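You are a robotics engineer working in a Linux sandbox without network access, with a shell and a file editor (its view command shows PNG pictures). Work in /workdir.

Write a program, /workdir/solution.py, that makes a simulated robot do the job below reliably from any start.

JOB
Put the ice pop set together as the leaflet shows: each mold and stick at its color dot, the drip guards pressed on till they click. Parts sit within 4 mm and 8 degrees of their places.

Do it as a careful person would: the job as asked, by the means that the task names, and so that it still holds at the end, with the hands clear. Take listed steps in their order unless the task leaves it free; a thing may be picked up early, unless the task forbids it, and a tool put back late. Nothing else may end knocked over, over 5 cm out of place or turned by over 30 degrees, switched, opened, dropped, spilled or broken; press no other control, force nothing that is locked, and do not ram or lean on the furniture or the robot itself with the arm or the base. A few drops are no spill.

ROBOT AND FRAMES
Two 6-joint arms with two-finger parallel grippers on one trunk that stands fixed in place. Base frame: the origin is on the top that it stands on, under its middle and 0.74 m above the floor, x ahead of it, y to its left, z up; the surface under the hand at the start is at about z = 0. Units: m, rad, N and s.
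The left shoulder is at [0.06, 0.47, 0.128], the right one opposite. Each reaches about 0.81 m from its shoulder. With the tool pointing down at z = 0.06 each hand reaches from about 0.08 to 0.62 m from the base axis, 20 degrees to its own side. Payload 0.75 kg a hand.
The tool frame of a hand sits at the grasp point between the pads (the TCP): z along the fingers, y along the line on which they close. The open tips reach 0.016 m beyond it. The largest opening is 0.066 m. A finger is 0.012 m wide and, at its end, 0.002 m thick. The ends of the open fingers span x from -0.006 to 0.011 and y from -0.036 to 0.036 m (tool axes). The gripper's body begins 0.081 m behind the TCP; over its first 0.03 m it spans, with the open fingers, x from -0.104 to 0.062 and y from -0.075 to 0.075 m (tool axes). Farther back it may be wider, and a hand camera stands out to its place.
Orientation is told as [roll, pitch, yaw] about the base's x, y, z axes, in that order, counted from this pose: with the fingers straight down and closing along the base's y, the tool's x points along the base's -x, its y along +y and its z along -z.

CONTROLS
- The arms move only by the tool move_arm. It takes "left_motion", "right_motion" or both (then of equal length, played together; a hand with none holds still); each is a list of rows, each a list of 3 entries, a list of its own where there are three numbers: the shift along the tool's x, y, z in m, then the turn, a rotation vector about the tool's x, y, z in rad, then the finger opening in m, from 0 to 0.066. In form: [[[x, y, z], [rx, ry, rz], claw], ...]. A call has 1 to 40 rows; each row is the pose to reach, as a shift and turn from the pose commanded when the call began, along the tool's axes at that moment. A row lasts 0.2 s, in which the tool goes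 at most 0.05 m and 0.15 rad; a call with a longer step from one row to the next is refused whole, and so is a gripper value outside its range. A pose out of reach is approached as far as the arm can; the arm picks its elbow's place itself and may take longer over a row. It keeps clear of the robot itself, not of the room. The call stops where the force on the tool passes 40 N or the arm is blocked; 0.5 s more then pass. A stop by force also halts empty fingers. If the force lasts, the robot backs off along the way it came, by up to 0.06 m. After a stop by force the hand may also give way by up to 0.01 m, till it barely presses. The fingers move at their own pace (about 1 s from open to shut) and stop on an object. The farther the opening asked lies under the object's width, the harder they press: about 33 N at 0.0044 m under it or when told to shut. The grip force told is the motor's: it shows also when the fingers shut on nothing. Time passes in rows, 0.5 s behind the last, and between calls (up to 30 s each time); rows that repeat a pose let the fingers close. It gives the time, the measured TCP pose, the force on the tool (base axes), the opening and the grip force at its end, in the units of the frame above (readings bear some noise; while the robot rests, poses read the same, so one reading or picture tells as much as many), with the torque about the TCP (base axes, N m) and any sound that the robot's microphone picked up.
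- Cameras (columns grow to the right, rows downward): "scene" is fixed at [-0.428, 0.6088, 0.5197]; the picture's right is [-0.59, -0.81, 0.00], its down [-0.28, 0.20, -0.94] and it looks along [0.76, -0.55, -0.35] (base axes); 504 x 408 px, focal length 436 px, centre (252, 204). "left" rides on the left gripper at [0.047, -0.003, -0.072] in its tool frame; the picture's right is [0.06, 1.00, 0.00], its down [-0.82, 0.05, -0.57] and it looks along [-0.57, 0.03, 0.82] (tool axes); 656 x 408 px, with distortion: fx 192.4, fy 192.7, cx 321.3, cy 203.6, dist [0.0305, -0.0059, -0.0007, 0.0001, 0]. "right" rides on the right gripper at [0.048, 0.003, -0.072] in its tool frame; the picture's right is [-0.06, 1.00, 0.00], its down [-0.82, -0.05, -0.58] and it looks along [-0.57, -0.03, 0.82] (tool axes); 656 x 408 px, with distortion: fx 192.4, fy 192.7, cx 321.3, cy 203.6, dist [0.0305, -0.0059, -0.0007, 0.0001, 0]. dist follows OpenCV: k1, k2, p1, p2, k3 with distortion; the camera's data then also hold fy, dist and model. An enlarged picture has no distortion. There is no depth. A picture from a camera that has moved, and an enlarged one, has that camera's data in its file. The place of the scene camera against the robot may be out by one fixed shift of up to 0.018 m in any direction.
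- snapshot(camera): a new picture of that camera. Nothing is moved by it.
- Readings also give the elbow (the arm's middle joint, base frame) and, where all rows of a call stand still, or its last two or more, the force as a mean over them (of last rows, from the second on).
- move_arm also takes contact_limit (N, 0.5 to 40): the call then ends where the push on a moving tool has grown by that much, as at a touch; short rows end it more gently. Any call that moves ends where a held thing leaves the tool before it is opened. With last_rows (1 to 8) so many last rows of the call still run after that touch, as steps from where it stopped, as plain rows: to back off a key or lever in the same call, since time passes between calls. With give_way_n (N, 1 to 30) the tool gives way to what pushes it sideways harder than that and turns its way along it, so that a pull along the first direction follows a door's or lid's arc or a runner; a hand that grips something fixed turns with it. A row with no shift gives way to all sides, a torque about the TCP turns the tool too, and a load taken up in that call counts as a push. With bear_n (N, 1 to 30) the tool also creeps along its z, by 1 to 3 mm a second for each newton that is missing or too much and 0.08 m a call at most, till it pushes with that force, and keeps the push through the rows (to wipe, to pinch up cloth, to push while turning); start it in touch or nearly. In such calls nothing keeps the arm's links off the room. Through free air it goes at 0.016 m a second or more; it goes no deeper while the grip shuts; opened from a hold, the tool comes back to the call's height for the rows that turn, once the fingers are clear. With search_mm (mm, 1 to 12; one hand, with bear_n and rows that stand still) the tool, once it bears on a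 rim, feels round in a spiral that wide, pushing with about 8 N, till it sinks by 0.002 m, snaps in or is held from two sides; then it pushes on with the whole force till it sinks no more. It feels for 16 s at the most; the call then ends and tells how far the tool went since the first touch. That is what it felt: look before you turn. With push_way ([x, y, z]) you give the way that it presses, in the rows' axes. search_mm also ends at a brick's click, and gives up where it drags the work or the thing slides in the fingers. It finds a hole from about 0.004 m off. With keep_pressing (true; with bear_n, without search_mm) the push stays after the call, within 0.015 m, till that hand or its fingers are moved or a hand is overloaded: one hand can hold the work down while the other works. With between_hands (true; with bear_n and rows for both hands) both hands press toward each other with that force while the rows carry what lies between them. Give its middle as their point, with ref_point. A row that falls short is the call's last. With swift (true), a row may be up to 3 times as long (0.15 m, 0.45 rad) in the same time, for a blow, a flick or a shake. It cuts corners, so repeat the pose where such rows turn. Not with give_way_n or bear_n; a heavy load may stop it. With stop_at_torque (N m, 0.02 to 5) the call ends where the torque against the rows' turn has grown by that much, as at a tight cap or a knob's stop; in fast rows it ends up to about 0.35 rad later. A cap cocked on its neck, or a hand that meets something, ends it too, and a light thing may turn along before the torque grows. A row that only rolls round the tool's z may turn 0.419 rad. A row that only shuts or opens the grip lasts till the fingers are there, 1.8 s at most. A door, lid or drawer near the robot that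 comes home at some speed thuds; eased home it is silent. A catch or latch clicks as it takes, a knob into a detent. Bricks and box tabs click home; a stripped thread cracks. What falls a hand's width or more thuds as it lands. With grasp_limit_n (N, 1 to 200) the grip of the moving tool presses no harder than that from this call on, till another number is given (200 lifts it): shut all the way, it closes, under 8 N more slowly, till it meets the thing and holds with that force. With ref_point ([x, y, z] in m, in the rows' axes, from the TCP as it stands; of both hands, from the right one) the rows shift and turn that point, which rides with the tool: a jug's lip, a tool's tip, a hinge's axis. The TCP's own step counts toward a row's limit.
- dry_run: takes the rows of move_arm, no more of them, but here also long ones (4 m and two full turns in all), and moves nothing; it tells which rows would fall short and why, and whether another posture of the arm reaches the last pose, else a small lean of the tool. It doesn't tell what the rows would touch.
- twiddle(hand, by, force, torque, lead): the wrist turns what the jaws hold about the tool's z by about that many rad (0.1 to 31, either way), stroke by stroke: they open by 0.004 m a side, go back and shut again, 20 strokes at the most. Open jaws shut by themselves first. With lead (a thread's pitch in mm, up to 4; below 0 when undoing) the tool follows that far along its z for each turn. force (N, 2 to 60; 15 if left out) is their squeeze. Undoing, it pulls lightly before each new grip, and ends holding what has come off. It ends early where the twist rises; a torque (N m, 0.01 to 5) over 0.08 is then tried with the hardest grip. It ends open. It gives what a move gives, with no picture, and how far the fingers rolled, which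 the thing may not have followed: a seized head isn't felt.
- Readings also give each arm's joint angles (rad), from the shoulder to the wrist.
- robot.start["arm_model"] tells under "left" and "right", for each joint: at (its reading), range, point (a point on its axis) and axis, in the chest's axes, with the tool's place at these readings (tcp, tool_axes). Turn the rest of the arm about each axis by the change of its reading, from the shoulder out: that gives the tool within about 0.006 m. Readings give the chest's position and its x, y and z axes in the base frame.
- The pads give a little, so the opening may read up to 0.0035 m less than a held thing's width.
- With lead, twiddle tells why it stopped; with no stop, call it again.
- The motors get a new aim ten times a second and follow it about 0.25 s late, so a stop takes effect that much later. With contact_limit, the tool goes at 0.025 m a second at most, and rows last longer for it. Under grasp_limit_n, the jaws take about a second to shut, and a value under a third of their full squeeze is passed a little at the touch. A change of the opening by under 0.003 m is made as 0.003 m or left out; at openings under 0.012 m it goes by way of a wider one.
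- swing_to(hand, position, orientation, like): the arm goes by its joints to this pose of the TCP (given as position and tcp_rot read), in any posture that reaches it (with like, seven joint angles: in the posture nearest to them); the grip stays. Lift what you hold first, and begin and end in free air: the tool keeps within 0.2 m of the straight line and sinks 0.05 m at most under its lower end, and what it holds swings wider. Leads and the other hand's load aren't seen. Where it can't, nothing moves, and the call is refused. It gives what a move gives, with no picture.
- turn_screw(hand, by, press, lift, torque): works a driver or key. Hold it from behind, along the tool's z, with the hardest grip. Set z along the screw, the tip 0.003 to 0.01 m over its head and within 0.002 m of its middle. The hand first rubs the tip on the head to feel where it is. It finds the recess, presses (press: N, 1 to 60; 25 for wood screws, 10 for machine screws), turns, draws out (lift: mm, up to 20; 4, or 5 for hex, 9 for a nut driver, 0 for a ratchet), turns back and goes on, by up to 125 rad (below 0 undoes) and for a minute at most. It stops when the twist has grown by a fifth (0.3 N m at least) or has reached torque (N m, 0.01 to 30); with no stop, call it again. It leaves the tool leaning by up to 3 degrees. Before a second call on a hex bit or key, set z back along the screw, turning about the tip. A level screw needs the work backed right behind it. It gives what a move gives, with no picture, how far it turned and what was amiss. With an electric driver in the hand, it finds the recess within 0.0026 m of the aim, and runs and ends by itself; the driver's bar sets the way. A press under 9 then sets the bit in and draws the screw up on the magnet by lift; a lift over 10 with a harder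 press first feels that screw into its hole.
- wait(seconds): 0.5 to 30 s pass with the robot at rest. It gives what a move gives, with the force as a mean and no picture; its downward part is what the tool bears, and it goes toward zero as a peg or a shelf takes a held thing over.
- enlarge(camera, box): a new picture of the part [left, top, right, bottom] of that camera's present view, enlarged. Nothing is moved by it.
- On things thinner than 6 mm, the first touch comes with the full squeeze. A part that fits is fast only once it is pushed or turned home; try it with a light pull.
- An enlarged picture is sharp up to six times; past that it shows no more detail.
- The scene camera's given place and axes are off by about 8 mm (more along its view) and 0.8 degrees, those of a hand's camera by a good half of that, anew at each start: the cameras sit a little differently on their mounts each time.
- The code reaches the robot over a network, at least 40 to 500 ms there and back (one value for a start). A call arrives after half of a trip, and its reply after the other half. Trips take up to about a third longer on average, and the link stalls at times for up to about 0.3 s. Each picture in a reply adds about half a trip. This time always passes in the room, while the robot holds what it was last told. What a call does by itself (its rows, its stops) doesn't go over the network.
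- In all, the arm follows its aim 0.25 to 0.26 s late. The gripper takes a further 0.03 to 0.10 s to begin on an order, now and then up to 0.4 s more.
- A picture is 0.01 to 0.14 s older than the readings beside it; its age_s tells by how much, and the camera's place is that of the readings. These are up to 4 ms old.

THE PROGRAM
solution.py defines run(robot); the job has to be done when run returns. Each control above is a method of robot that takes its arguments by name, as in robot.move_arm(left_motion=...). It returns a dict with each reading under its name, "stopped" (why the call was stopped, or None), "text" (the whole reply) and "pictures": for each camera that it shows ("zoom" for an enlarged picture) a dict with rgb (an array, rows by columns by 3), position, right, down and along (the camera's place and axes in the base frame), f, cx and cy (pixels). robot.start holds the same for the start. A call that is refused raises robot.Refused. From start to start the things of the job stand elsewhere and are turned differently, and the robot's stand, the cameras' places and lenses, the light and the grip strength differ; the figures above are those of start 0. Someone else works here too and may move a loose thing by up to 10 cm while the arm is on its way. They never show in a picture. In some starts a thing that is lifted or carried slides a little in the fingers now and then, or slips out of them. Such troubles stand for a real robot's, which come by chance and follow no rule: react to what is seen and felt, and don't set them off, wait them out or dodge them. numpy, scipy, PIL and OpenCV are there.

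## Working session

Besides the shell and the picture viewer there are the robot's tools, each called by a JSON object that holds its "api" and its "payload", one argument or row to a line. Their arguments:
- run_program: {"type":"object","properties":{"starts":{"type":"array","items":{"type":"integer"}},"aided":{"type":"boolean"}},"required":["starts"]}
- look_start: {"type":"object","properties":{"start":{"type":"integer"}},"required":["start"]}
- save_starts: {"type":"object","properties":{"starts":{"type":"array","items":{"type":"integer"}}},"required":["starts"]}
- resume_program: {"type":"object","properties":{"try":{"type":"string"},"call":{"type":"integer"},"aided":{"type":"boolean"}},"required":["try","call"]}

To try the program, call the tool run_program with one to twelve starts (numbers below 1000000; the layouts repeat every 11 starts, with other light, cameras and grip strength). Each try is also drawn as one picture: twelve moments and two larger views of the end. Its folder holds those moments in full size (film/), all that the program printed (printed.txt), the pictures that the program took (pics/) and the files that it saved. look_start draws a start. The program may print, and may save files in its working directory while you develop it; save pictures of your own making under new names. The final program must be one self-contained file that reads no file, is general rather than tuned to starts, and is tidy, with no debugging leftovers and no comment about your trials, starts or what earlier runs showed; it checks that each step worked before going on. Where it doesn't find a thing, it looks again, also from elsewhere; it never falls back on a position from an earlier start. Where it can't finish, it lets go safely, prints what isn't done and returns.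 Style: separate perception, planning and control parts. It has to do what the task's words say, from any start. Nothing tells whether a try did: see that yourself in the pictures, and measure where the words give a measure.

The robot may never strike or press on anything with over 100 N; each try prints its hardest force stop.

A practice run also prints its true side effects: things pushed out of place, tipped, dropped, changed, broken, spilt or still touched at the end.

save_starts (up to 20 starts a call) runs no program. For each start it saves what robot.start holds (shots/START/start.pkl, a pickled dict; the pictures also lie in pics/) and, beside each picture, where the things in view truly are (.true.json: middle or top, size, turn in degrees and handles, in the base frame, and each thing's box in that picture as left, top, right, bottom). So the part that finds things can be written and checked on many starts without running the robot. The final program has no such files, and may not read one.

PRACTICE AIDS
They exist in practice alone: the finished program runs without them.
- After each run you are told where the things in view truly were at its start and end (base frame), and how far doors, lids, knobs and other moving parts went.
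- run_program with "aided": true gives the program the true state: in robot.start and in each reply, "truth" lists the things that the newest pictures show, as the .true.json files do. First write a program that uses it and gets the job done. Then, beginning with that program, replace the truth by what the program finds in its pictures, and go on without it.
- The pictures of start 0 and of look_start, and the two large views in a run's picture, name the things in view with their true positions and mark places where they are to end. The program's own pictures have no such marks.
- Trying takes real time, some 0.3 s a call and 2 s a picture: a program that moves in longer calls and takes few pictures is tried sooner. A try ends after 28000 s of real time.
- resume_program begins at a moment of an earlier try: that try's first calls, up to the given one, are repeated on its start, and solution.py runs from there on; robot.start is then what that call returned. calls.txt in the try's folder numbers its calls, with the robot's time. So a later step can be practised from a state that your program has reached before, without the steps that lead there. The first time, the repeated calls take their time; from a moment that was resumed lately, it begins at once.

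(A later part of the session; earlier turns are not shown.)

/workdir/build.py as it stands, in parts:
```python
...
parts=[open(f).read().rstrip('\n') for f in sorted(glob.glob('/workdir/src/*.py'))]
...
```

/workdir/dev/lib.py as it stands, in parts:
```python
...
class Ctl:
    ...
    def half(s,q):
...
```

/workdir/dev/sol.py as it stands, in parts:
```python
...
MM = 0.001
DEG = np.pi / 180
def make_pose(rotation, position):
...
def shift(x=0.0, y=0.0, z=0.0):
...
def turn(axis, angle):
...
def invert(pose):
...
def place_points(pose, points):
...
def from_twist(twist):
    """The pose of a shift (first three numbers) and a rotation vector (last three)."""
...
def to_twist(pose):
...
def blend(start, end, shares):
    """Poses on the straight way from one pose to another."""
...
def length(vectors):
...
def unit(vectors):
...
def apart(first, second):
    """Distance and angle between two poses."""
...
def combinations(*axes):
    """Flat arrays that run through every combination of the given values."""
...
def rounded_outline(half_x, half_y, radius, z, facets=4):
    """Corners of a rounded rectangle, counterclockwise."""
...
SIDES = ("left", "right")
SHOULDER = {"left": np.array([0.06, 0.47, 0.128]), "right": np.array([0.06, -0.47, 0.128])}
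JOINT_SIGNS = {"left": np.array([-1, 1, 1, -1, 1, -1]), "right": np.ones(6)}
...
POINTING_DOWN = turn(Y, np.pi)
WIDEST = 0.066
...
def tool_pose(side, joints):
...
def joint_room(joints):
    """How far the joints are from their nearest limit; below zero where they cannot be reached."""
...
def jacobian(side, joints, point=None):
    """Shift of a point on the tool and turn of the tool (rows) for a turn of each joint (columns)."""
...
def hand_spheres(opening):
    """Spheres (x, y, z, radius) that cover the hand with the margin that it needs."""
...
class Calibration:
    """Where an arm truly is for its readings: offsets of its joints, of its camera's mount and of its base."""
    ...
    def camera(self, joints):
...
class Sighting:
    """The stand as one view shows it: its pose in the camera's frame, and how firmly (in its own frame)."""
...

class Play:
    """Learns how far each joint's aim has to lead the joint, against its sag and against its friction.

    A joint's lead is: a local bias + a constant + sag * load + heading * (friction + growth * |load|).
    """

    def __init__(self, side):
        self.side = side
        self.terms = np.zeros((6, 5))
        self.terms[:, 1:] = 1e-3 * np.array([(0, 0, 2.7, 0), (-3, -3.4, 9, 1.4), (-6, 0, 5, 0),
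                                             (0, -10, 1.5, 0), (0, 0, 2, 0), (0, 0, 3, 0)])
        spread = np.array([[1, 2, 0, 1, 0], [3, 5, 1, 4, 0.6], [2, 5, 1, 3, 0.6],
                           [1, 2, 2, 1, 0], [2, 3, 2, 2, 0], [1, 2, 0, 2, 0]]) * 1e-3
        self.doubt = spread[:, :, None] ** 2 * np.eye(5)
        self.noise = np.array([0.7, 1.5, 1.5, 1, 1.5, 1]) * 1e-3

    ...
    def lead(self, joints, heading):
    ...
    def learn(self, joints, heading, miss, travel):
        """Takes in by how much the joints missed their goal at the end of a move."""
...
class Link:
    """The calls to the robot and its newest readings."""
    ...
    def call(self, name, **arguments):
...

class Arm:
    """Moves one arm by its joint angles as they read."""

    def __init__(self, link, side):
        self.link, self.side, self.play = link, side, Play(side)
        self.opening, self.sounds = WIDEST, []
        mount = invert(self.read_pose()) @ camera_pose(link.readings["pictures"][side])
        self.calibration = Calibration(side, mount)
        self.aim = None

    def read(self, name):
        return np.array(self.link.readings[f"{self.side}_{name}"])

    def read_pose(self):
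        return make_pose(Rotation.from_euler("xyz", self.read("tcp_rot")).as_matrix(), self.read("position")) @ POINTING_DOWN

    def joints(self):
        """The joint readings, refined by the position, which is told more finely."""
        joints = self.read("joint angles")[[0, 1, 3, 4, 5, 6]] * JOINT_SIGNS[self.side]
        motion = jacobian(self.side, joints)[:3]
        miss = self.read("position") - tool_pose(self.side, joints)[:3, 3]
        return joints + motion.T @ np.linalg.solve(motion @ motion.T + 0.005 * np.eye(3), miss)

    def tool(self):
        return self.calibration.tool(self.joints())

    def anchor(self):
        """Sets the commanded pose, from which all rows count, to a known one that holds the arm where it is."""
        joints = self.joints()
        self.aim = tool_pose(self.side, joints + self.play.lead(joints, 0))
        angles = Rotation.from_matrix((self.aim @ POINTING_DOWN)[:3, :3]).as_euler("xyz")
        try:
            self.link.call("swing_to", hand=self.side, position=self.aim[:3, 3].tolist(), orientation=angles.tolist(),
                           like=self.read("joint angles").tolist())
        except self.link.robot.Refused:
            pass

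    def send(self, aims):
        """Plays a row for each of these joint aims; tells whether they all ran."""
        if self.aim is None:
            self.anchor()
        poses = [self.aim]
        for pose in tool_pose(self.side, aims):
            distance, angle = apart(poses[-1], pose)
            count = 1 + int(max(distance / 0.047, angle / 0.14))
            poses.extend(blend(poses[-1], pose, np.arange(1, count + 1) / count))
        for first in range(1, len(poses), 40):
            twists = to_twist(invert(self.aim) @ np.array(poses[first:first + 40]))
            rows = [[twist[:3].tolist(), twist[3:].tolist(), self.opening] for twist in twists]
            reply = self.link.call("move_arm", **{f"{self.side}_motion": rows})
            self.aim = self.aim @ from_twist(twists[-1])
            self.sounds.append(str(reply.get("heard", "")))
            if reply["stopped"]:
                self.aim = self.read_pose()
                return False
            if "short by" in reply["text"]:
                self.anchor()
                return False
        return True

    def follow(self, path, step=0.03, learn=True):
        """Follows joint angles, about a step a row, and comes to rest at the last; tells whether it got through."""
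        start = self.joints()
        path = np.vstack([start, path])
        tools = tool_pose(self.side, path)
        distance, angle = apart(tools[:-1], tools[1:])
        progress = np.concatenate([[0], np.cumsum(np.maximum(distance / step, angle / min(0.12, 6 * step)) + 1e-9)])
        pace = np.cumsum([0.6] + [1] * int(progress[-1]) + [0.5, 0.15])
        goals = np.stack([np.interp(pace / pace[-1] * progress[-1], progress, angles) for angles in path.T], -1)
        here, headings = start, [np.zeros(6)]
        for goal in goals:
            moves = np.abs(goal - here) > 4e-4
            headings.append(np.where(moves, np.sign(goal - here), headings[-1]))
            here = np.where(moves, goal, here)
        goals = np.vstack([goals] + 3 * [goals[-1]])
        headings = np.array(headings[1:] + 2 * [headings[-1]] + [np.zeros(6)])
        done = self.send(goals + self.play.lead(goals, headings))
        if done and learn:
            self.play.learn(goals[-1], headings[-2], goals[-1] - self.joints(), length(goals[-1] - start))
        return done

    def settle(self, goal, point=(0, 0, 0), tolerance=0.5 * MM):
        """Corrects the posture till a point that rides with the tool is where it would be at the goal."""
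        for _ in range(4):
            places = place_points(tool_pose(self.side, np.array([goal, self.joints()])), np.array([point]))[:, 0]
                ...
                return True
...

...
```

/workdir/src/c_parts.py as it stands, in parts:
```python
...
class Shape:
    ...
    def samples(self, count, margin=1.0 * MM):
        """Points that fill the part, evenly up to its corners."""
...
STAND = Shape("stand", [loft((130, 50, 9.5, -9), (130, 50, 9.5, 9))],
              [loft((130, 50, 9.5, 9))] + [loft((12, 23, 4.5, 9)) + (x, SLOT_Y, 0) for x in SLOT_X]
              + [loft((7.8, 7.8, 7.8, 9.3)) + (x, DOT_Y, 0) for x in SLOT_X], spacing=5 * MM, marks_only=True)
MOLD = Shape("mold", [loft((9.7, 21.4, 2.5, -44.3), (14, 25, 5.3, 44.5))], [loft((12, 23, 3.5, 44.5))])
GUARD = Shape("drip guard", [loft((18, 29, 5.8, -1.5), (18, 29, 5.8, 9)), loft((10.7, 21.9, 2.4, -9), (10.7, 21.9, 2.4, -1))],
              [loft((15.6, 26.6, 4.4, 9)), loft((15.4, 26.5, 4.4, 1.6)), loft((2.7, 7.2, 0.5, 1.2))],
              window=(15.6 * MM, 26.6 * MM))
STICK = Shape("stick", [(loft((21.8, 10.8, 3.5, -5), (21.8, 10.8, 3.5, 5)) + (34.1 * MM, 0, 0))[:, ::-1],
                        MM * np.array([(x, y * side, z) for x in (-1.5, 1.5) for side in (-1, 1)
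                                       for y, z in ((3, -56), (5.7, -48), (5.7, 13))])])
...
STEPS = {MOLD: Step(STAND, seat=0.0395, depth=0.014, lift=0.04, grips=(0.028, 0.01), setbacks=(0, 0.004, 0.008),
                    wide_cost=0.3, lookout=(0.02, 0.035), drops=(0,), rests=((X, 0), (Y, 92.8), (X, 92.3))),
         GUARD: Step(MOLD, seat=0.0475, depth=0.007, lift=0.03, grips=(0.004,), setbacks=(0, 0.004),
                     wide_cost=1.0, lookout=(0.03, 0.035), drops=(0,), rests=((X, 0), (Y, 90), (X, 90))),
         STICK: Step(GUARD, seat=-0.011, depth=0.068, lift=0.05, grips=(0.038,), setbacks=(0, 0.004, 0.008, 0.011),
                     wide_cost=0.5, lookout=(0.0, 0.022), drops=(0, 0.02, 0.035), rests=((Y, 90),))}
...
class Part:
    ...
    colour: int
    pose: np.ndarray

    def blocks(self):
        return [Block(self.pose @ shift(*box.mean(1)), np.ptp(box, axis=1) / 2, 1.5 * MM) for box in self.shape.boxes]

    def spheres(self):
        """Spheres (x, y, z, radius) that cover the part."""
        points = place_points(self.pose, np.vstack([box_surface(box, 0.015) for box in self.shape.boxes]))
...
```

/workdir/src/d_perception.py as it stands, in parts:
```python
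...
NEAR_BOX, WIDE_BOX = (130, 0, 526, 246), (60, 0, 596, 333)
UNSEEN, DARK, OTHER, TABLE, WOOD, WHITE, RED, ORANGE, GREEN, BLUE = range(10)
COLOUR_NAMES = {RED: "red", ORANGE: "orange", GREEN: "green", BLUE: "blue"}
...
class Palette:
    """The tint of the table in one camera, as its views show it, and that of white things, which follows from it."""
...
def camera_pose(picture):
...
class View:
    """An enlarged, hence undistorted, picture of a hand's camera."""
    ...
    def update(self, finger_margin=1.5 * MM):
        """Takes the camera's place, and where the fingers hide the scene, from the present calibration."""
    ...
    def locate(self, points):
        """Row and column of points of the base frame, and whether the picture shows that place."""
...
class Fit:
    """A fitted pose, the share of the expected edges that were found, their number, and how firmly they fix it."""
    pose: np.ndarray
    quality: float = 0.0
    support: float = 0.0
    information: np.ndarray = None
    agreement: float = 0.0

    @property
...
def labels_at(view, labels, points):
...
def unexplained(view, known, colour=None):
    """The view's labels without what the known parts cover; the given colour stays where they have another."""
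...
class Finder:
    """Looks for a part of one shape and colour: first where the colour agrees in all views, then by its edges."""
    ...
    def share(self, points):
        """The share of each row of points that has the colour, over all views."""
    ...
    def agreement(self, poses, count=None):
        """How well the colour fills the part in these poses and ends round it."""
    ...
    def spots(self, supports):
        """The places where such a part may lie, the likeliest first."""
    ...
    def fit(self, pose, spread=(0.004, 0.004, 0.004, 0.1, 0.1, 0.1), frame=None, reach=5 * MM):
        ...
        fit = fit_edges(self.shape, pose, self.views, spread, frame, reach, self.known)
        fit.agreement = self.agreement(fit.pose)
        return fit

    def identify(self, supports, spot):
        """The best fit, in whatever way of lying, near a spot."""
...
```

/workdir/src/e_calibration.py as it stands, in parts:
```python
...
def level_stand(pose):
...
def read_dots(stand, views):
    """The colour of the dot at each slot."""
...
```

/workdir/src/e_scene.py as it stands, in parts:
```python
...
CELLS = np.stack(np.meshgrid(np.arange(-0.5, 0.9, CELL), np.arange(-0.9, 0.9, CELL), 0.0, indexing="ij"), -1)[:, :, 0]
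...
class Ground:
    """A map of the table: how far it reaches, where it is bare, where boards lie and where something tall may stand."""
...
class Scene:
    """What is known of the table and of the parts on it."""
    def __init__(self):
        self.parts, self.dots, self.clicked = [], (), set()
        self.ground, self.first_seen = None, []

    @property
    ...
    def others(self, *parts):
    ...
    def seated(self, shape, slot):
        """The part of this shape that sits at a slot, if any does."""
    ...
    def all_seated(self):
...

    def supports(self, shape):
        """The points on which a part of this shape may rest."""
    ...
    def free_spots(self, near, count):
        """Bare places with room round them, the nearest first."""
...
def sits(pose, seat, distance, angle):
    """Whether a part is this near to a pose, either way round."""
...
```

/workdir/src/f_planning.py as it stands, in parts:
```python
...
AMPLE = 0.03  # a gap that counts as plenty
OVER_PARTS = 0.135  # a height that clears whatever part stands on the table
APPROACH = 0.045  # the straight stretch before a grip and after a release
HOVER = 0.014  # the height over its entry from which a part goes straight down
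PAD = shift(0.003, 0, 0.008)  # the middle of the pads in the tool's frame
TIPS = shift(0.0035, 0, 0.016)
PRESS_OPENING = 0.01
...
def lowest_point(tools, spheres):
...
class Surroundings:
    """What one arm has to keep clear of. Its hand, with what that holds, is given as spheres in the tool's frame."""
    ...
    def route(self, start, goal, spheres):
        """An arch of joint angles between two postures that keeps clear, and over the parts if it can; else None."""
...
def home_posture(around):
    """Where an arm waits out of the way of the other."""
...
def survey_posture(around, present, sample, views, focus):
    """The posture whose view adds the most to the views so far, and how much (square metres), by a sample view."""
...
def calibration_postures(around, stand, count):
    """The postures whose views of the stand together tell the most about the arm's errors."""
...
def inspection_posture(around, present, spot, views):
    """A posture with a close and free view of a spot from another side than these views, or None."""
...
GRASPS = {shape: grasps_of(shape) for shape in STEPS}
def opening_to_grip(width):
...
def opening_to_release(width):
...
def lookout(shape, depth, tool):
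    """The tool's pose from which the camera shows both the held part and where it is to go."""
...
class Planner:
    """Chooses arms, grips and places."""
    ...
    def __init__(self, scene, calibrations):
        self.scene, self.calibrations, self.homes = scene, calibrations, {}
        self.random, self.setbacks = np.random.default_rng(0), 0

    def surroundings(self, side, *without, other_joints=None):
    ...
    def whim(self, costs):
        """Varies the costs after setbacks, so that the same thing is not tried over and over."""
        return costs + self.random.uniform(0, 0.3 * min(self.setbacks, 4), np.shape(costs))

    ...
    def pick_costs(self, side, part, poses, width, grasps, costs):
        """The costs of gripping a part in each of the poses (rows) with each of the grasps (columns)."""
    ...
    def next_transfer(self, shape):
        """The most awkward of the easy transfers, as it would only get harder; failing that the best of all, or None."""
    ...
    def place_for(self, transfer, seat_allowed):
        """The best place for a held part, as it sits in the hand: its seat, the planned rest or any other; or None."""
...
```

```bash
cd /workdir; python - <<'EOF'
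p='/workdir/src/c_parts.py'; s=open(p).read()
s=s.replace("(Y, 92.8), (X, 92.3)","(Y, 87.2), (X, 87.7)")
open(p,'w').write(s)
p='/workdir/src/f_planning.py'; s=open(p).read()
s=s.replace("self.random, self.setbacks =","self.random, self.troubles =").replace("min(self.setbacks, 4)","min(self.troubles, 4)").replace("the costs after setbacks","the costs after troubles").replace("OVER_PARTS = 0.135","OVER_PARTS = 0.145")
open(p,'w').write(s)

p='/workdir/src/d_perception.py'; s=open(p).read()
s=s.replace('''    """A fitted pose, the share of the expected edges that were found, their number, and how firmly they fix it."""
    pose: np.ndarray
    quality: float = 0.0
    support: float = 0.0
    information: np.ndarray = None
    agreement: float = 0.0
''','''    pose: np.ndarray
    quality: float = 0.0  # the share of the expected edges that were found
    support: float = 0.0  # their number
    information: np.ndarray = None  # how firmly they fix the pose
    filled: float = 0.0  # how well the part's colour fills it
    agreement: float = 0.0  # that, less how far the colour runs on round it
''')
s=s.replace('''        fit.agreement = self.agreement(fit.pose)
        return fit
''','''        fit.filled, fit.agreement = self.share(place_points(fit.pose, self.shape.filling)), self.agreement(fit.pose)
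        return fit
''')
s+='''

def sight_stand(view, guess, known=()):
    """The stand in a view whose camera may be some centimetres and degrees from where it is thought to be."""
    finder = Finder(STAND, WHITE, [view], known)
    fits = [finder.fit(guess @ turn(Z, flip), [0.008] * 3 + [0.04] * 3, view.camera, reach)
            for flip in (0, np.pi) for reach in (0.03, 0.015, 0.006)]
    return finder.fit(max(fits, key=lambda fit: fit.quality).pose, [0.01] * 3 + [0.1] * 3, reach=2 * MM)


def fit_in_hand(view, part, pads):
    """A held part, which can only have slid and turned between the pads."""
    finder, spread = Finder(part.shape, part.colour, [view]), (0.003, 0.0007, 0.003, 0.015, 0.1, 0.015)
    fits = [finder.fit(part.pose, spread, pads, reach) for reach in (2 * MM, 5 * MM)]
    if max(fit.quality for fit in fits) < 0.75:
        x, z, angle = combinations(np.linspace(-0.012, 0.012, 7), np.linspace(-0.012, 0.016, 8), np.linspace(-0.8, 0.8, 13))
        poses = pads @ shift(x, 0, z) @ turn(Y, angle) @ invert(pads) @ part.pose
        best = np.argsort(-finder.share(place_points(poses, part.shape.filling)))
        fits += [finder.fit(pose, spread, pads) for pose in poses[best[:100:5]]]
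    return max(fits, key=lambda fit: fit.quality + fit.filled)
'''
open(p,'w').write(s)

p='/workdir/src/e_scene.py'; s=open(p).read()
s=s.replace('''        self.ground, self.first_seen = None, []
''','''        self.ground, self.first_seen, self.riders = None, [], []
''')
s=s.replace('''    def supports(self, shape):''','''    def forget(self, part):
        if part.shape is STAND:
            self.riders = [(rider, invert(part.pose) @ rider.pose) for rider in self.all_seated()]
        self.parts = self.others(part, *[rider for rider, _ in self.riders])

    def add(self, part):
        self.parts.append(part)
        if part.shape is STAND:
            self.parts += [Part(rider.shape, rider.colour, part.pose @ offset) for rider, offset in self.riders]
            self.riders = []

    def supports(self, shape):''')
open(p,'w').write(s)

p='/workdir/src/h_control.py'; s=open(p).read()
s=s.replace('''

class Play:''','''

class Trouble(Exception):
    """A step did not work out."""


class Play:''',1)
s=s.replace('''(-6, 0, 5, 0),
                                             (0, -10, 1.5, 0), (0, 0, 2, 0), (0, 0, 3, 0)])''','''(-4, 0, 5.5, 0),
                                             (0, -13, 1.5, 0), (0, -2, 2, 0), (0, 0, 3, 0)])''')
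a=s.index('class Arm:')
s=s[:a]+'''class Arm:
    """Moves one arm by its joint angles as they read."""
    STIFFNESS = np.array([300, 400, 300, 80, 90, 50])

    def __init__(self, link, side):
        self.link, self.side, self.play = link, side, Play(side)
        mount = invert(self.read_pose()) @ camera_pose(link.readings["pictures"][side])
        self.calibration = Calibration(side, mount, Palette())
        self.opening, self.aim, self.heading, self.snaps = WIDEST, None, np.zeros(6), 0

    def read(self, name):
        return np.array(self.link.readings[f"{self.side}_{name}"])

    def read_pose(self):
        return make_pose(Rotation.from_euler("xyz", self.read("tcp_rot")).as_matrix(), self.read("position")) @ POINTING_DOWN

    def joints(self):
        """The joint readings, refined by the position, which is told more finely."""
        joints = self.read("joint angles")[[0, 1, 3, 4, 5, 6]] * JOINT_SIGNS[self.side]
        motion = jacobian(self.side, joints)[:3]
        miss = self.read("position") - tool_pose(self.side, joints)[:3, 3]
        return joints + motion.T @ np.linalg.solve(motion @ motion.T + 0.005 * np.eye(3), miss)

    def tool(self):
        return self.calibration.tool(self.joints())

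    def anchor(self):
        """Sets the commanded pose, from which all rows count, to a known one that holds the arm where it is."""
        joints = self.joints()
        self.aim, self.heading = tool_pose(self.side, joints + self.play.lead(joints, 0)), np.zeros(6)
        angles = Rotation.from_matrix((self.aim @ POINTING_DOWN)[:3, :3]).as_euler("xyz")
        try:
            self.link.call("swing_to", hand=self.side, position=self.aim[:3, 3].tolist(), orientation=angles.tolist(),
                           like=self.read("joint angles").tolist())
        except self.link.robot.Refused:
            self.aim = self.read_pose()

    def send(self, aims):
        """Plays a row for each of these joint aims."""
        if self.aim is None:
            self.anchor()
        poses = [self.aim]
        for pose in tool_pose(self.side, aims):
            distance, angle = apart(poses[-1], pose)
            count = 1 + int(max(distance / 0.047, angle / 0.14))
            poses.extend(blend(poses[-1], pose, np.arange(1, count + 1) / count))
        for first in range(1, len(poses), 40):
            twists = to_twist(invert(self.aim) @ np.array(poses[first:first + 40]))
            rows = [[twist[:3].tolist(), twist[3:].tolist(), self.opening] for twist in twists]
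            reply = self.link.call("move_arm", **{f"{self.side}_motion": rows})
            self.aim = self.aim @ from_twist(twists[-1])
            self.snaps += any(sound in str(reply.get("heard")) for sound in ("snap", "click"))
            if reply["stopped"] or "short by" in reply["text"]:
                self.aim = None
                raise Trouble(f"the {self.side} arm stopped: {reply['stopped'] or 'out of reach'}")

    def follow(self, path, step=0.035, free=True, onward=False):
        """Follows joint angles, about a step a row, to a halt.

        In free air it learns from how it ends. If it is to go onward, the aims stay against the joints' friction.
        """
        start = self.joints()
        path = np.vstack([start, path])
        tools = tool_pose(self.side, path)
        distance, angle = apart(tools[:-1], tools[1:])
        progress = np.concatenate([[0], np.cumsum(np.maximum(distance / step, angle / min(0.125, 6 * step)) + 1e-9)])
        pace = np.cumsum([0.6] + [1] * int(progress[-1]) + [0.5, 0.15])
        goals = np.stack([np.interp(pace / pace[-1] * progress[-1], progress, angles) for angles in path.T], -1)
        goals, here, headings = np.vstack([goals] + 2 * [goals[-1]]), start, [self.heading]
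        for goal in goals:
            moves = np.abs(goal - here) > 4e-4
            headings.append(np.where(moves, np.sign(goal - here), headings[-1]))
            here = np.where(moves, goal, here)
        aims = goals + self.play.lead(goals, np.array(headings[1:]))
        self.send(aims if onward else np.vstack([aims, goals[-1] + self.play.lead(goals[-1], 0)]))
        self.heading = headings[-1] * onward
        if free:
            self.play.learn(goals[-1], headings[-1], goals[-1] - self.joints(), length(goals[-1] - start))

    def glide(self, tool, step=0.008, free=True, onward=True):
        """Takes the tool straight to a pose."""
        distance, angle = apart(self.tool(), tool)
        path = self.calibration.joints(blend(self.tool(), tool, np.linspace(0, 1, 2 + int(max(distance / 0.005, angle / 0.03)))))
        if joint_room(path).min() < -0.02 or np.abs(np.diff(path, axis=0)).max() > 0.3:
            raise Trouble(f"the {self.side} arm cannot reach that far")
        self.follow(path[1:], step, free, onward)

    def lower(self, tool, depth, point):
        """Takes the tool down to a pose, with a point of its frame well in line before the last `depth`."""
        def miss(height):
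            return (place_points(self.tool(), point[None]) - place_points(shift(z=height) @ tool, point[None]))[0]

        for gap in (HOVER, 0.01, 0.007, 0.005, 0.0038, 0.0028):
            self.glide(shift(z=depth + gap) @ tool)
            if gap < 0.006 and length(miss(depth + gap)[:2]) < 0.45 * MM:
                break
        for height in sorted({max(depth - 0.005, 0), 0}, reverse=True):
            self.glide(shift(z=height) @ tool, step=0.004, free=False)
            if miss(height)[Z] > 0.003:
                raise Trouble("the part does not go in")

    def press(self, most):
        """Presses the fingertips straight down, harder and harder, till something snaps; tells whether it did."""
        joints, snaps = self.joints(), self.snaps
        tips = (tool_pose(self.side, joints) @ TIPS)[:3, 3]
        leverage, aim = jacobian(self.side, joints, tips)[:3].T, joints + self.play.lead(joints, self.heading)
        push = np.zeros(3)
        while self.snaps == snaps and self.read("wrist_force")[Z] < most and push[Z] > -2 * most:
            drift = (tool_pose(self.side, self.joints()) @ TIPS)[:3, 3] - tips
            push -= (*np.clip(500 * drift[:2], -2, 2), np.clip(0.4 * (most - self.read("wrist_force")[Z]), 1.5, 8))
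            self.send(np.array([aim + leverage @ push / self.STIFFNESS] * 2))
        return self.snaps > snaps

    def grip(self, opening):
        self.opening = float(opening)
        self.link.call("move_arm", **{f"{self.side}_motion": [[[0, 0, 0], [0, 0, 0], self.opening]]})

    def look(self, box=NEAR_BOX):
        reply = self.link.call("enlarge", camera=self.side, box=list(box))
        return View(reply["pictures"]["zoom"], self.calibration, float(self.read("opening")))


class Arms:
    """Both arms: one is out at a time, while the other waits at its home."""

    def __init__(self, robot):
        link = Link(robot)
        self.by_side = {side: Arm(link, side) for side in SIDES}
        self.scene, self.carried = Scene(), None
        self.planner = Planner(self.scene, {arm.side: arm.calibration for arm in self})

    def __iter__(self):
        return iter(self.by_side.values())

    def other(self, arm):
        return next(other for other in self if other is not arm)

    def holds(self, arm):
        return self.carried is not None and self.carried.side == arm.side

    def move(self, arm, joints, opening=WIDEST):
        """Takes an arm to a posture, clear of everything; empty fingers open as told."""
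        if self.holds(arm):
            part = self.carried.part
            load = Part(part.shape, part.colour, invert(self.carried.grasp)).spheres()
            spheres = np.vstack([hand_spheres(self.carried.width), load])
        else:
            spheres, arm.opening = hand_spheres(opening), opening
        around = self.planner.surroundings(arm.side, other_joints=self.other(arm).joints())
        path = around.route(arm.joints(), joints, spheres) if joint_room(joints) > 0 else None
        if path is None:
            raise Trouble(f"the {arm.side} arm has no free way")
        arm.follow(path)

    def park(self, arm):
        if np.abs(arm.joints() - self.planner.homes[arm.side]).max() > 0.1:
            self.move(arm, self.planner.homes[arm.side])

    def go(self, arm, joints, opening=WIDEST):
        self.park(self.other(arm))
        self.move(arm, joints, opening)
'''
open(p,'w').write(s)
EOF
cat > src/j_job.py <<'EOF'
# ---------------------------------------------------------------------------------------------------------------------
# The job
# ---------------------------------------------------------------------------------------------------------------------


class Scout:
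    """Takes the cameras round to map the table, to calibrate the arms and to find the parts."""

    def __init__(self, arms):
        self.arms, self.scene, self.planner = arms, arms.scene, arms.planner
        self.views = []  # those since something last moved
        self.map_views, self.samples, self.mapping, self.focus = [], {}, True, None

    def look(self, arm, box=NEAR_BOX):
        view = arm.look(box)
        self.views.append(view)
        if self.mapping:
            self.map_views.append(view)
        if box == WIDE_BOX:
            self.samples[arm.side] = view
        return view

    def chart(self, finger_margin=1.5 * MM):
        """Draws the map anew, with the colours and the cameras' places as they are now known."""
        for arm in self.arms:
            arm.calibration.palette = Palette([view for view in self.map_views if view.calibration is arm.calibration])
        for view in self.map_views:
            view.update(finger_margin)
        self.scene.ground = Ground(self.map_views, self.scene.first_seen)

    def choose_homes(self):
        for arm in self.arms:
            self.planner.homes[arm.side] = home_posture(Surroundings(arm.calibration, [], self.scene.ground))

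    def map_table(self):
        for arm in self.arms:
            self.look(arm, WIDE_BOX)
        self.chart(5 * MM)
        self.choose_homes()
        for _ in self.survey(list(self.views)):
            self.chart(5 * MM)

    def by_nearness(self, point):
        return sorted(self.arms, key=lambda arm: length(SHOULDER[arm.side] - point))

    def survey(self, views):
        """Adds wide views to these till they cover the table; yields after each."""
        for arm in self.arms if self.focus is None else self.by_nearness(self.focus):
            for _ in range(12):
                posture, gain = survey_posture(self.planner.surroundings(arm.side), arm.joints(), self.samples[arm.side],
                                               views, self.focus)
                if gain < 0.008:
                    break
                self.arms.go(arm, posture)
                views.append(self.look(arm, WIDE_BOX))
                yield

    def calibrate(self):
        """Calibrates both arms on views of the stand, and reads its dots."""
        stand, sightings = self.scene.stand, []
        for arm in self.by_nearness(self.views[-1].camera[:3, 3]):
            postures = calibration_postures(self.planner.surroundings(arm.side), stand.pose, 7)
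            while postures:
                postures.sort(key=lambda posture: -np.abs(posture - arm.joints()).max())
                self.arms.go(arm, postures.pop())
                view = self.look(arm)
                view.update(5 * MM)
                fit = sight_stand(view, stand.pose)
                if fit.quality > 0.65:
                    sightings.append(Sighting(view, fit))
                    stand.pose = calibrate([each.calibration for each in self.arms], sightings)
            if sum(sighting.view.calibration is arm.calibration and sighting.misfit < 6 for sighting in sightings) < 5:
                self.lose(stand)
                raise Trouble("the views of the stand do not agree")
        self.scene.first_seen = [Part(STAND, WHITE, stand.pose)]
        self.chart()
        self.choose_homes()
        self.scene.dots = read_dots(stand.pose, [sighting.view for sighting in sightings])

    def close_views(self, spot, count):
        """So many close views of a spot from different sides, recent ones as far as there are any."""
        views = []
        for view in self.views[::-1]:
            ray = view.camera[:3, 3] - spot
            shown = view.locate(spot + rounded_outline(0.035, 0.035, 0.035, 0, 2))[2].all() and length(ray) < 0.3
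            if shown and all(unit(ray) @ unit(other.camera[:3, 3] - spot) < np.cos(22 * DEG) for other in views):
                views.append(view)
        for arm in self.by_nearness(spot):
            while len(views) < count:
                posture = inspection_posture(self.planner.surroundings(arm.side), arm.joints(), spot, views)
                if posture is None:
                    break
                self.arms.go(arm, posture)
                views.append(self.look(arm))
        return views[:max(count, 3)]

    def examine(self, shape, colour, spot):
        """The pose of such a part at a spot, if close views show one."""
        supports = self.scene.supports(shape)
        for count in (2, 3):
            views = self.close_views(spot, count)
            if shape is STAND:
                fits = [sight_stand(view, Finder(shape, colour, [view], self.scene.parts).identify(supports, spot).pose)
                        for view in views]
                fit = max(fits, key=lambda fit: fit.quality, default=Fit(None))
                if fit.quality > 0.6:
                    return level_stand(fit.pose)
            else:
                fit = Finder(shape, colour, views, self.scene.parts).identify(supports, spot)
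                if fit.quality > 0.62 and fit.agreement > 0.5:
                    return fit.pose
            if fit.agreement < 0.4:
                break
        return None

    def find(self, shape, colour, rounds=2):
        """Looks for a part in the recent views and then, round after round, from all over the table."""
        for round_ in range(rounds + 1):
            if round_:
                self.views = []
            tried = []
            for _ in self.survey([]) if round_ else [None] * bool(self.views):
                for spot in Finder(shape, colour, self.views, self.scene.parts).spots(self.scene.supports(shape))[:3]:
                    if all(length(spot - other) > 0.02 for other in tried):
                        tried.append(spot)
                        pose = self.examine(shape, colour, spot)
                        if pose is not None:
                            self.scene.add(Part(shape, colour, pose))
                            self.scene.first_seen.append(Part(shape, colour, pose))
                            return True
        return False

    def take_stock(self, shapes, rounds):
        """Finds the missing parts of these shapes."""
        missing = [(shape, colour) for shape in shapes for colour in self.scene.missing(shape)]
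        if any([self.find(shape, colour, rounds) for shape, colour in missing]):
            self.scene.ground = Ground(self.map_views, self.scene.first_seen)

    def lose(self, part):
        """Forgets a part that is not where it was thought to be, and all views that may show it there."""
        self.scene.forget(part)
        self.views, self.focus = [], part.pose[:3, 3]

    def confirm(self, part, view, held=()):
        """Refines a part's pose in a view; if it is not there, that is trouble."""
        fixed = part.shape is STAND or part in self.scene.all_seated()
        known = [other for other in self.scene.others(part) if other.shape is not STAND] + list(held)
        spread = (0.003, 0.003, 0.001, 0.01, 0.01, 0.03) if fixed else (0.003, 0.003, 0.002, 0.04, 0.04, 0.05)
        finder = Finder(part.shape, part.colour, [view], known)
        fit = max((finder.fit(part.pose, spread, reach=reach) for reach in (2 * MM, 5 * MM)), key=lambda fit: fit.quality)
        if fit.quality > 0.55 and fit.filled > 0.3:
            self.scene.move(part, fit.pose)
        elif part.shape is STAND or not fixed or fit.filled < 0.3:
            self.lose(part)
            raise Trouble(f"the {describe(part.shape, part.colour)} is not where it was")


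class Worker:
    """Picks parts up, sets them down and presses guards home."""

    def __init__(self, arms, scout):
        self.arms, self.scout, self.scene, self.planner = arms, scout, arms.scene, arms.planner

    def pick(self, transfer):
        arm, part = self.arms.by_side[transfer.side], transfer.part
        planned = part.pose
        self.arms.go(arm, arm.calibration.joints(planned @ transfer.grasp @ shift(z=-APPROACH)), opening_to_grip(transfer.width))
        self.scout.confirm(part, arm.look())
        cost = self.planner.pick_costs(arm.side, part, part.pose[None], transfer.width, transfer.grasp[None], 0.0)
        if not sits(part.pose, planned, 5 * MM, 7 * DEG) or np.isinf(cost).all():
            return
        self.scout.views, self.scout.mapping = [], False
        try:
            for gap in (0.03, 0.008, 0.0):
                arm.glide(part.pose @ transfer.grasp @ shift(z=-gap), free=gap > 0)
            arm.grip(0)
            if not 0.7 * transfer.width < arm.read("opening") < transfer.width + 0.003:
                raise Trouble(f"the fingers missed the {describe(part.shape, part.colour)}")
        except Trouble:
            self.let_go(arm, opening_to_grip(transfer.width))
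            self.scout.lose(part)
            raise
        self.scene.forget(part)
        self.arms.carried = transfer
        arm.glide(shift(z=STEPS[part.shape].lift) @ arm.tool(), step=0.005)
        self.check_hold()

    def let_go(self, arm, opening):
        arm.grip(opening)
        arm.glide(arm.tool() @ shift(z=-APPROACH), onward=False)

    def check_hold(self):
        """Notices if the held part has slipped out."""
        transfer = self.arms.carried
        arm = self.arms.by_side[transfer.side]
        if arm.read("opening") < 0.7 * transfer.width:
            self.arms.carried, self.scout.views, self.scout.focus = None, [], arm.tool()[:3, 3]
            raise Trouble(f"the {describe(transfer.part.shape, transfer.part.colour)} slipped out")

    def measure_hold(self, arm):
        """Finds how the part sits in the hand; returns the view."""
        self.check_hold()
        transfer, view = self.arms.carried, arm.look()
        part, tool = transfer.part, arm.calibration.tool(view.joints)
        part.pose = tool @ invert(transfer.grasp)
        fit = fit_in_hand(view, part, tool @ PAD)
        if fit.quality < 0.5:
            raise Trouble(f"the {describe(part.shape, part.colour)} does not show well in the hand")
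        part.pose, transfer.grasp = fit.pose, invert(fit.pose) @ tool
        return view

    def check_place(self, place, view, part):
        if place.base is None:
            ring = place.pose[:3, 3] * (1, 1, 0) + np.vstack([rounded_outline(r, r, r, 0) for r in (0.02, 0.04)])
            labels = labels_at(view, unexplained(view, [part]), ring)
            if (labels >= RED).sum() > 2:
                self.scene.ground.bare[length(CELLS - place.pose[:3, 3]) < 0.08] = 0
                self.arms.carried.rest = None
                raise Trouble("the place on the table is taken")
        else:
            for base in dict.fromkeys([self.scene.stand, place.base]):
                self.scout.confirm(base, view, [part])

    def put(self, seat_allowed=True):
        transfer = self.arms.carried
        arm, part, place = self.arms.by_side[transfer.side], transfer.part, self.planner.place_for(transfer, seat_allowed)
        if place is None:
            raise Trouble(f"there is no place for the {describe(part.shape, part.colour)} as it is held")
        planned = place.pose @ transfer.grasp
        self.arms.go(arm, arm.calibration.joints(lookout(part.shape, place.depth, planned)))
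        self.check_place(place, self.measure_hold(arm), part)
        tool = place.pose @ transfer.grasp
        if not sits(tool, planned, 8 * MM, 6 * DEG):
            return
        self.scout.views = []
        try:
            arm.lower(tool, place.depth, (invert(transfer.grasp) @ shift(z=-part.shape.half[Z]))[:3, 3])
            self.measure_hold(arm)
            if not sits(part.pose, place.pose, 3 * MM, 5 * DEG):
                raise Trouble(f"the {describe(part.shape, part.colour)} does not sit right")
        except Trouble:
            arm.glide(shift(z=max(tool[Z, 3] + place.depth + HOVER - arm.tool()[Z, 3], 0)) @ arm.tool(), step=0.005)
            raise
        part.pose, self.arms.carried = shift(z=-place.drop) @ part.pose, None
        self.scene.add(part)
        self.scene.clicked -= {transfer.slot} if part.shape is GUARD and place.base else set()
        self.let_go(arm, opening_to_release(transfer.width))
        self.scout.confirm(part, arm.look())

    def press(self, slot, handy):
        guard = self.scene.seated(GUARD, slot)
        plan = self.planner.press(guard, handy)
        if plan is None:
            raise Trouble("no hand can press the guard")
        arm, touch = self.arms.by_side[plan[0]], plan[1]
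        self.arms.go(arm, arm.calibration.joints(shift(z=APPROACH) @ guard.pose @ touch), PRESS_OPENING)
        view = arm.look()
        for part in (self.scene.stand, guard):
            self.scout.confirm(part, view)
        try:
            for gap in (0.014, 0.004, -0.0005):
                arm.glide(shift(z=gap) @ guard.pose @ touch, free=gap > 0)
            if not arm.press(PRESS_FORCE):
                raise Trouble("the guard did not click")
            self.scene.clicked.add(slot)
        finally:
            arm.glide(shift(z=APPROACH) @ guard.pose @ touch, onward=False)

    def give_up_part(self):
        """Lowers what is held onto the nearest bare place and lets go of it."""
        transfer = self.arms.carried
        arm = self.arms.by_side[transfer.side]
        tool, load = arm.tool(), Part(transfer.part.shape, WHITE, invert(transfer.grasp)).spheres()
        height = lowest_point(tool, np.vstack([load, hand_spheres(transfer.width)]))
        for spot in self.scene.free_spots(tool[:3, 3], 8):
            low = shift(*(spot[:2] - tool[:2, 3]), -height) @ tool
            if joint_room(arm.calibration.joints(shift(z=np.array([0, 0.05])) @ low)).min() > 0.05:
                self.arms.go(arm, arm.calibration.joints(shift(z=0.05) @ low))
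                arm.glide(low, free=False)
                self.arms.carried = None
                return self.let_go(arm, opening_to_release(transfer.width))


PRESS_FORCE = 35.0


def describe(shape, colour):
    return f"{COLOUR_NAMES[colour]} {shape.name}" if colour in COLOUR_NAMES else shape.name


class Job:
    """Goes through the leaflet's steps, always on from what is known to be done."""
    MOST_MOVES, MOST_TROUBLES = 120, 25

    def __init__(self, robot):
        self.arms = Arms(robot)
        self.scene, self.planner = self.arms.scene, self.arms.planner
        self.scout = Scout(self.arms)
        self.worker = Worker(self.arms, self.scout)
        self.mapped, self.checked, self.handy, self.presses = False, False, SIDES[0], [0] * 4

    def unfinished(self, shape):
        return [slot for slot in range(4) if not self.scene.seated(shape, slot)]

    def advance(self):
        """Does the next thing; tells whether there is any point in going on."""
        scene = self.scene
        if not self.mapped:
            self.scout.map_table()
            self.mapped = True
        if scene.stand is None:
            return self.scout.find(STAND, WHITE)
        if not scene.dots:
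            self.scout.calibrate()
        if self.scout.mapping:
            self.scout.take_stock((MOLD, STICK, GUARD), rounds=0)
        if self.arms.carried:
            self.worker.put()
            return True
        for slot in range(4):
            if scene.seated(GUARD, slot) and slot not in scene.clicked and self.presses[slot] < 3:
                self.presses[slot] += 1
                self.worker.press(slot, self.handy)
                return True
        for shape in STEPS:
            if self.unfinished(shape):
                self.checked = False
                self.scout.take_stock([shape], rounds=2)
                transfer = self.planner.next_transfer(shape)
                if transfer is not None:
                    self.handy = transfer.side
                    self.worker.pick(transfer)
                return transfer is not None or not self.unfinished(shape)
        self.checked, checked = True, self.checked
        if not checked:
            self.check_set()
        return not checked

    def check_set(self):
        """Looks the finished set over."""
        view = self.scout.close_views(self.scene.stand.pose[:3, 3] + (0, 0, 0.09), 1)[0]
        for part in [self.scene.stand] + [part for part in self.scene.all_seated() if part.shape is STICK]:
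            if view.locate(place_points(part.pose, part.shape.corners))[2].mean() > 0.9:
                self.scout.confirm(part, view)

    def assemble(self):
        for _ in range(self.MOST_MOVES):
            try:
                if self.arms.carried:
                    self.arms.by_side[self.arms.carried.side].grip(0)
                    self.worker.check_hold()
                if self.planner.troubles >= self.MOST_TROUBLES or not self.advance():
                    break
            except Trouble as trouble:
                print(f"Trouble: {trouble}.")
                self.planner.troubles += 1

    def withdraw(self):
        """Sets down what is still held and takes both hands clear."""
        steps = [self.worker.give_up_part] if self.arms.carried else []
        for step in steps + [lambda arm=arm: self.arms.park(arm) for arm in self.arms if self.planner.homes]:
            try:
                step()
            except Trouble as trouble:
                print(f"Trouble: {trouble}.")

    def shortfalls(self):
        if self.scene.stand is None or not self.scene.dots:
            return ["the stand was not found"]
        names = [COLOUR_NAMES[colour] for colour in self.scene.dots]
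        return ([f"no {shape.name} sits at the {names[slot]} dot" for shape in STEPS for slot in self.unfinished(shape)]
                + [f"no click was heard at the {names[slot]} dot" for slot in range(4) if slot not in self.scene.clicked])


def run(robot):
    job = Job(robot)
    job.assemble()
    job.withdraw()
    shortfalls = job.shortfalls()
    print(f"Not done: {'; '.join(shortfalls)}." if shortfalls else "The ice pop set is put together.")
EOF
python build.py; cd dev; python -c "
import sol,time
for s,g in sol.GRASPS.items(): print(s.name,[(round(w,3),len(p)) for w,p,c in g])
print(len(sol.OPEN_HAND))"
```

```text
1880 lines
mold [(np.float64(0.028), 186), (np.float64(0.05), 190)]
drip guard [(np.float64(0.036), 64), (np.float64(0.058), 64)]
stick [(np.float64(0.01), 118), (np.float64(0.022), 120)]
334
```

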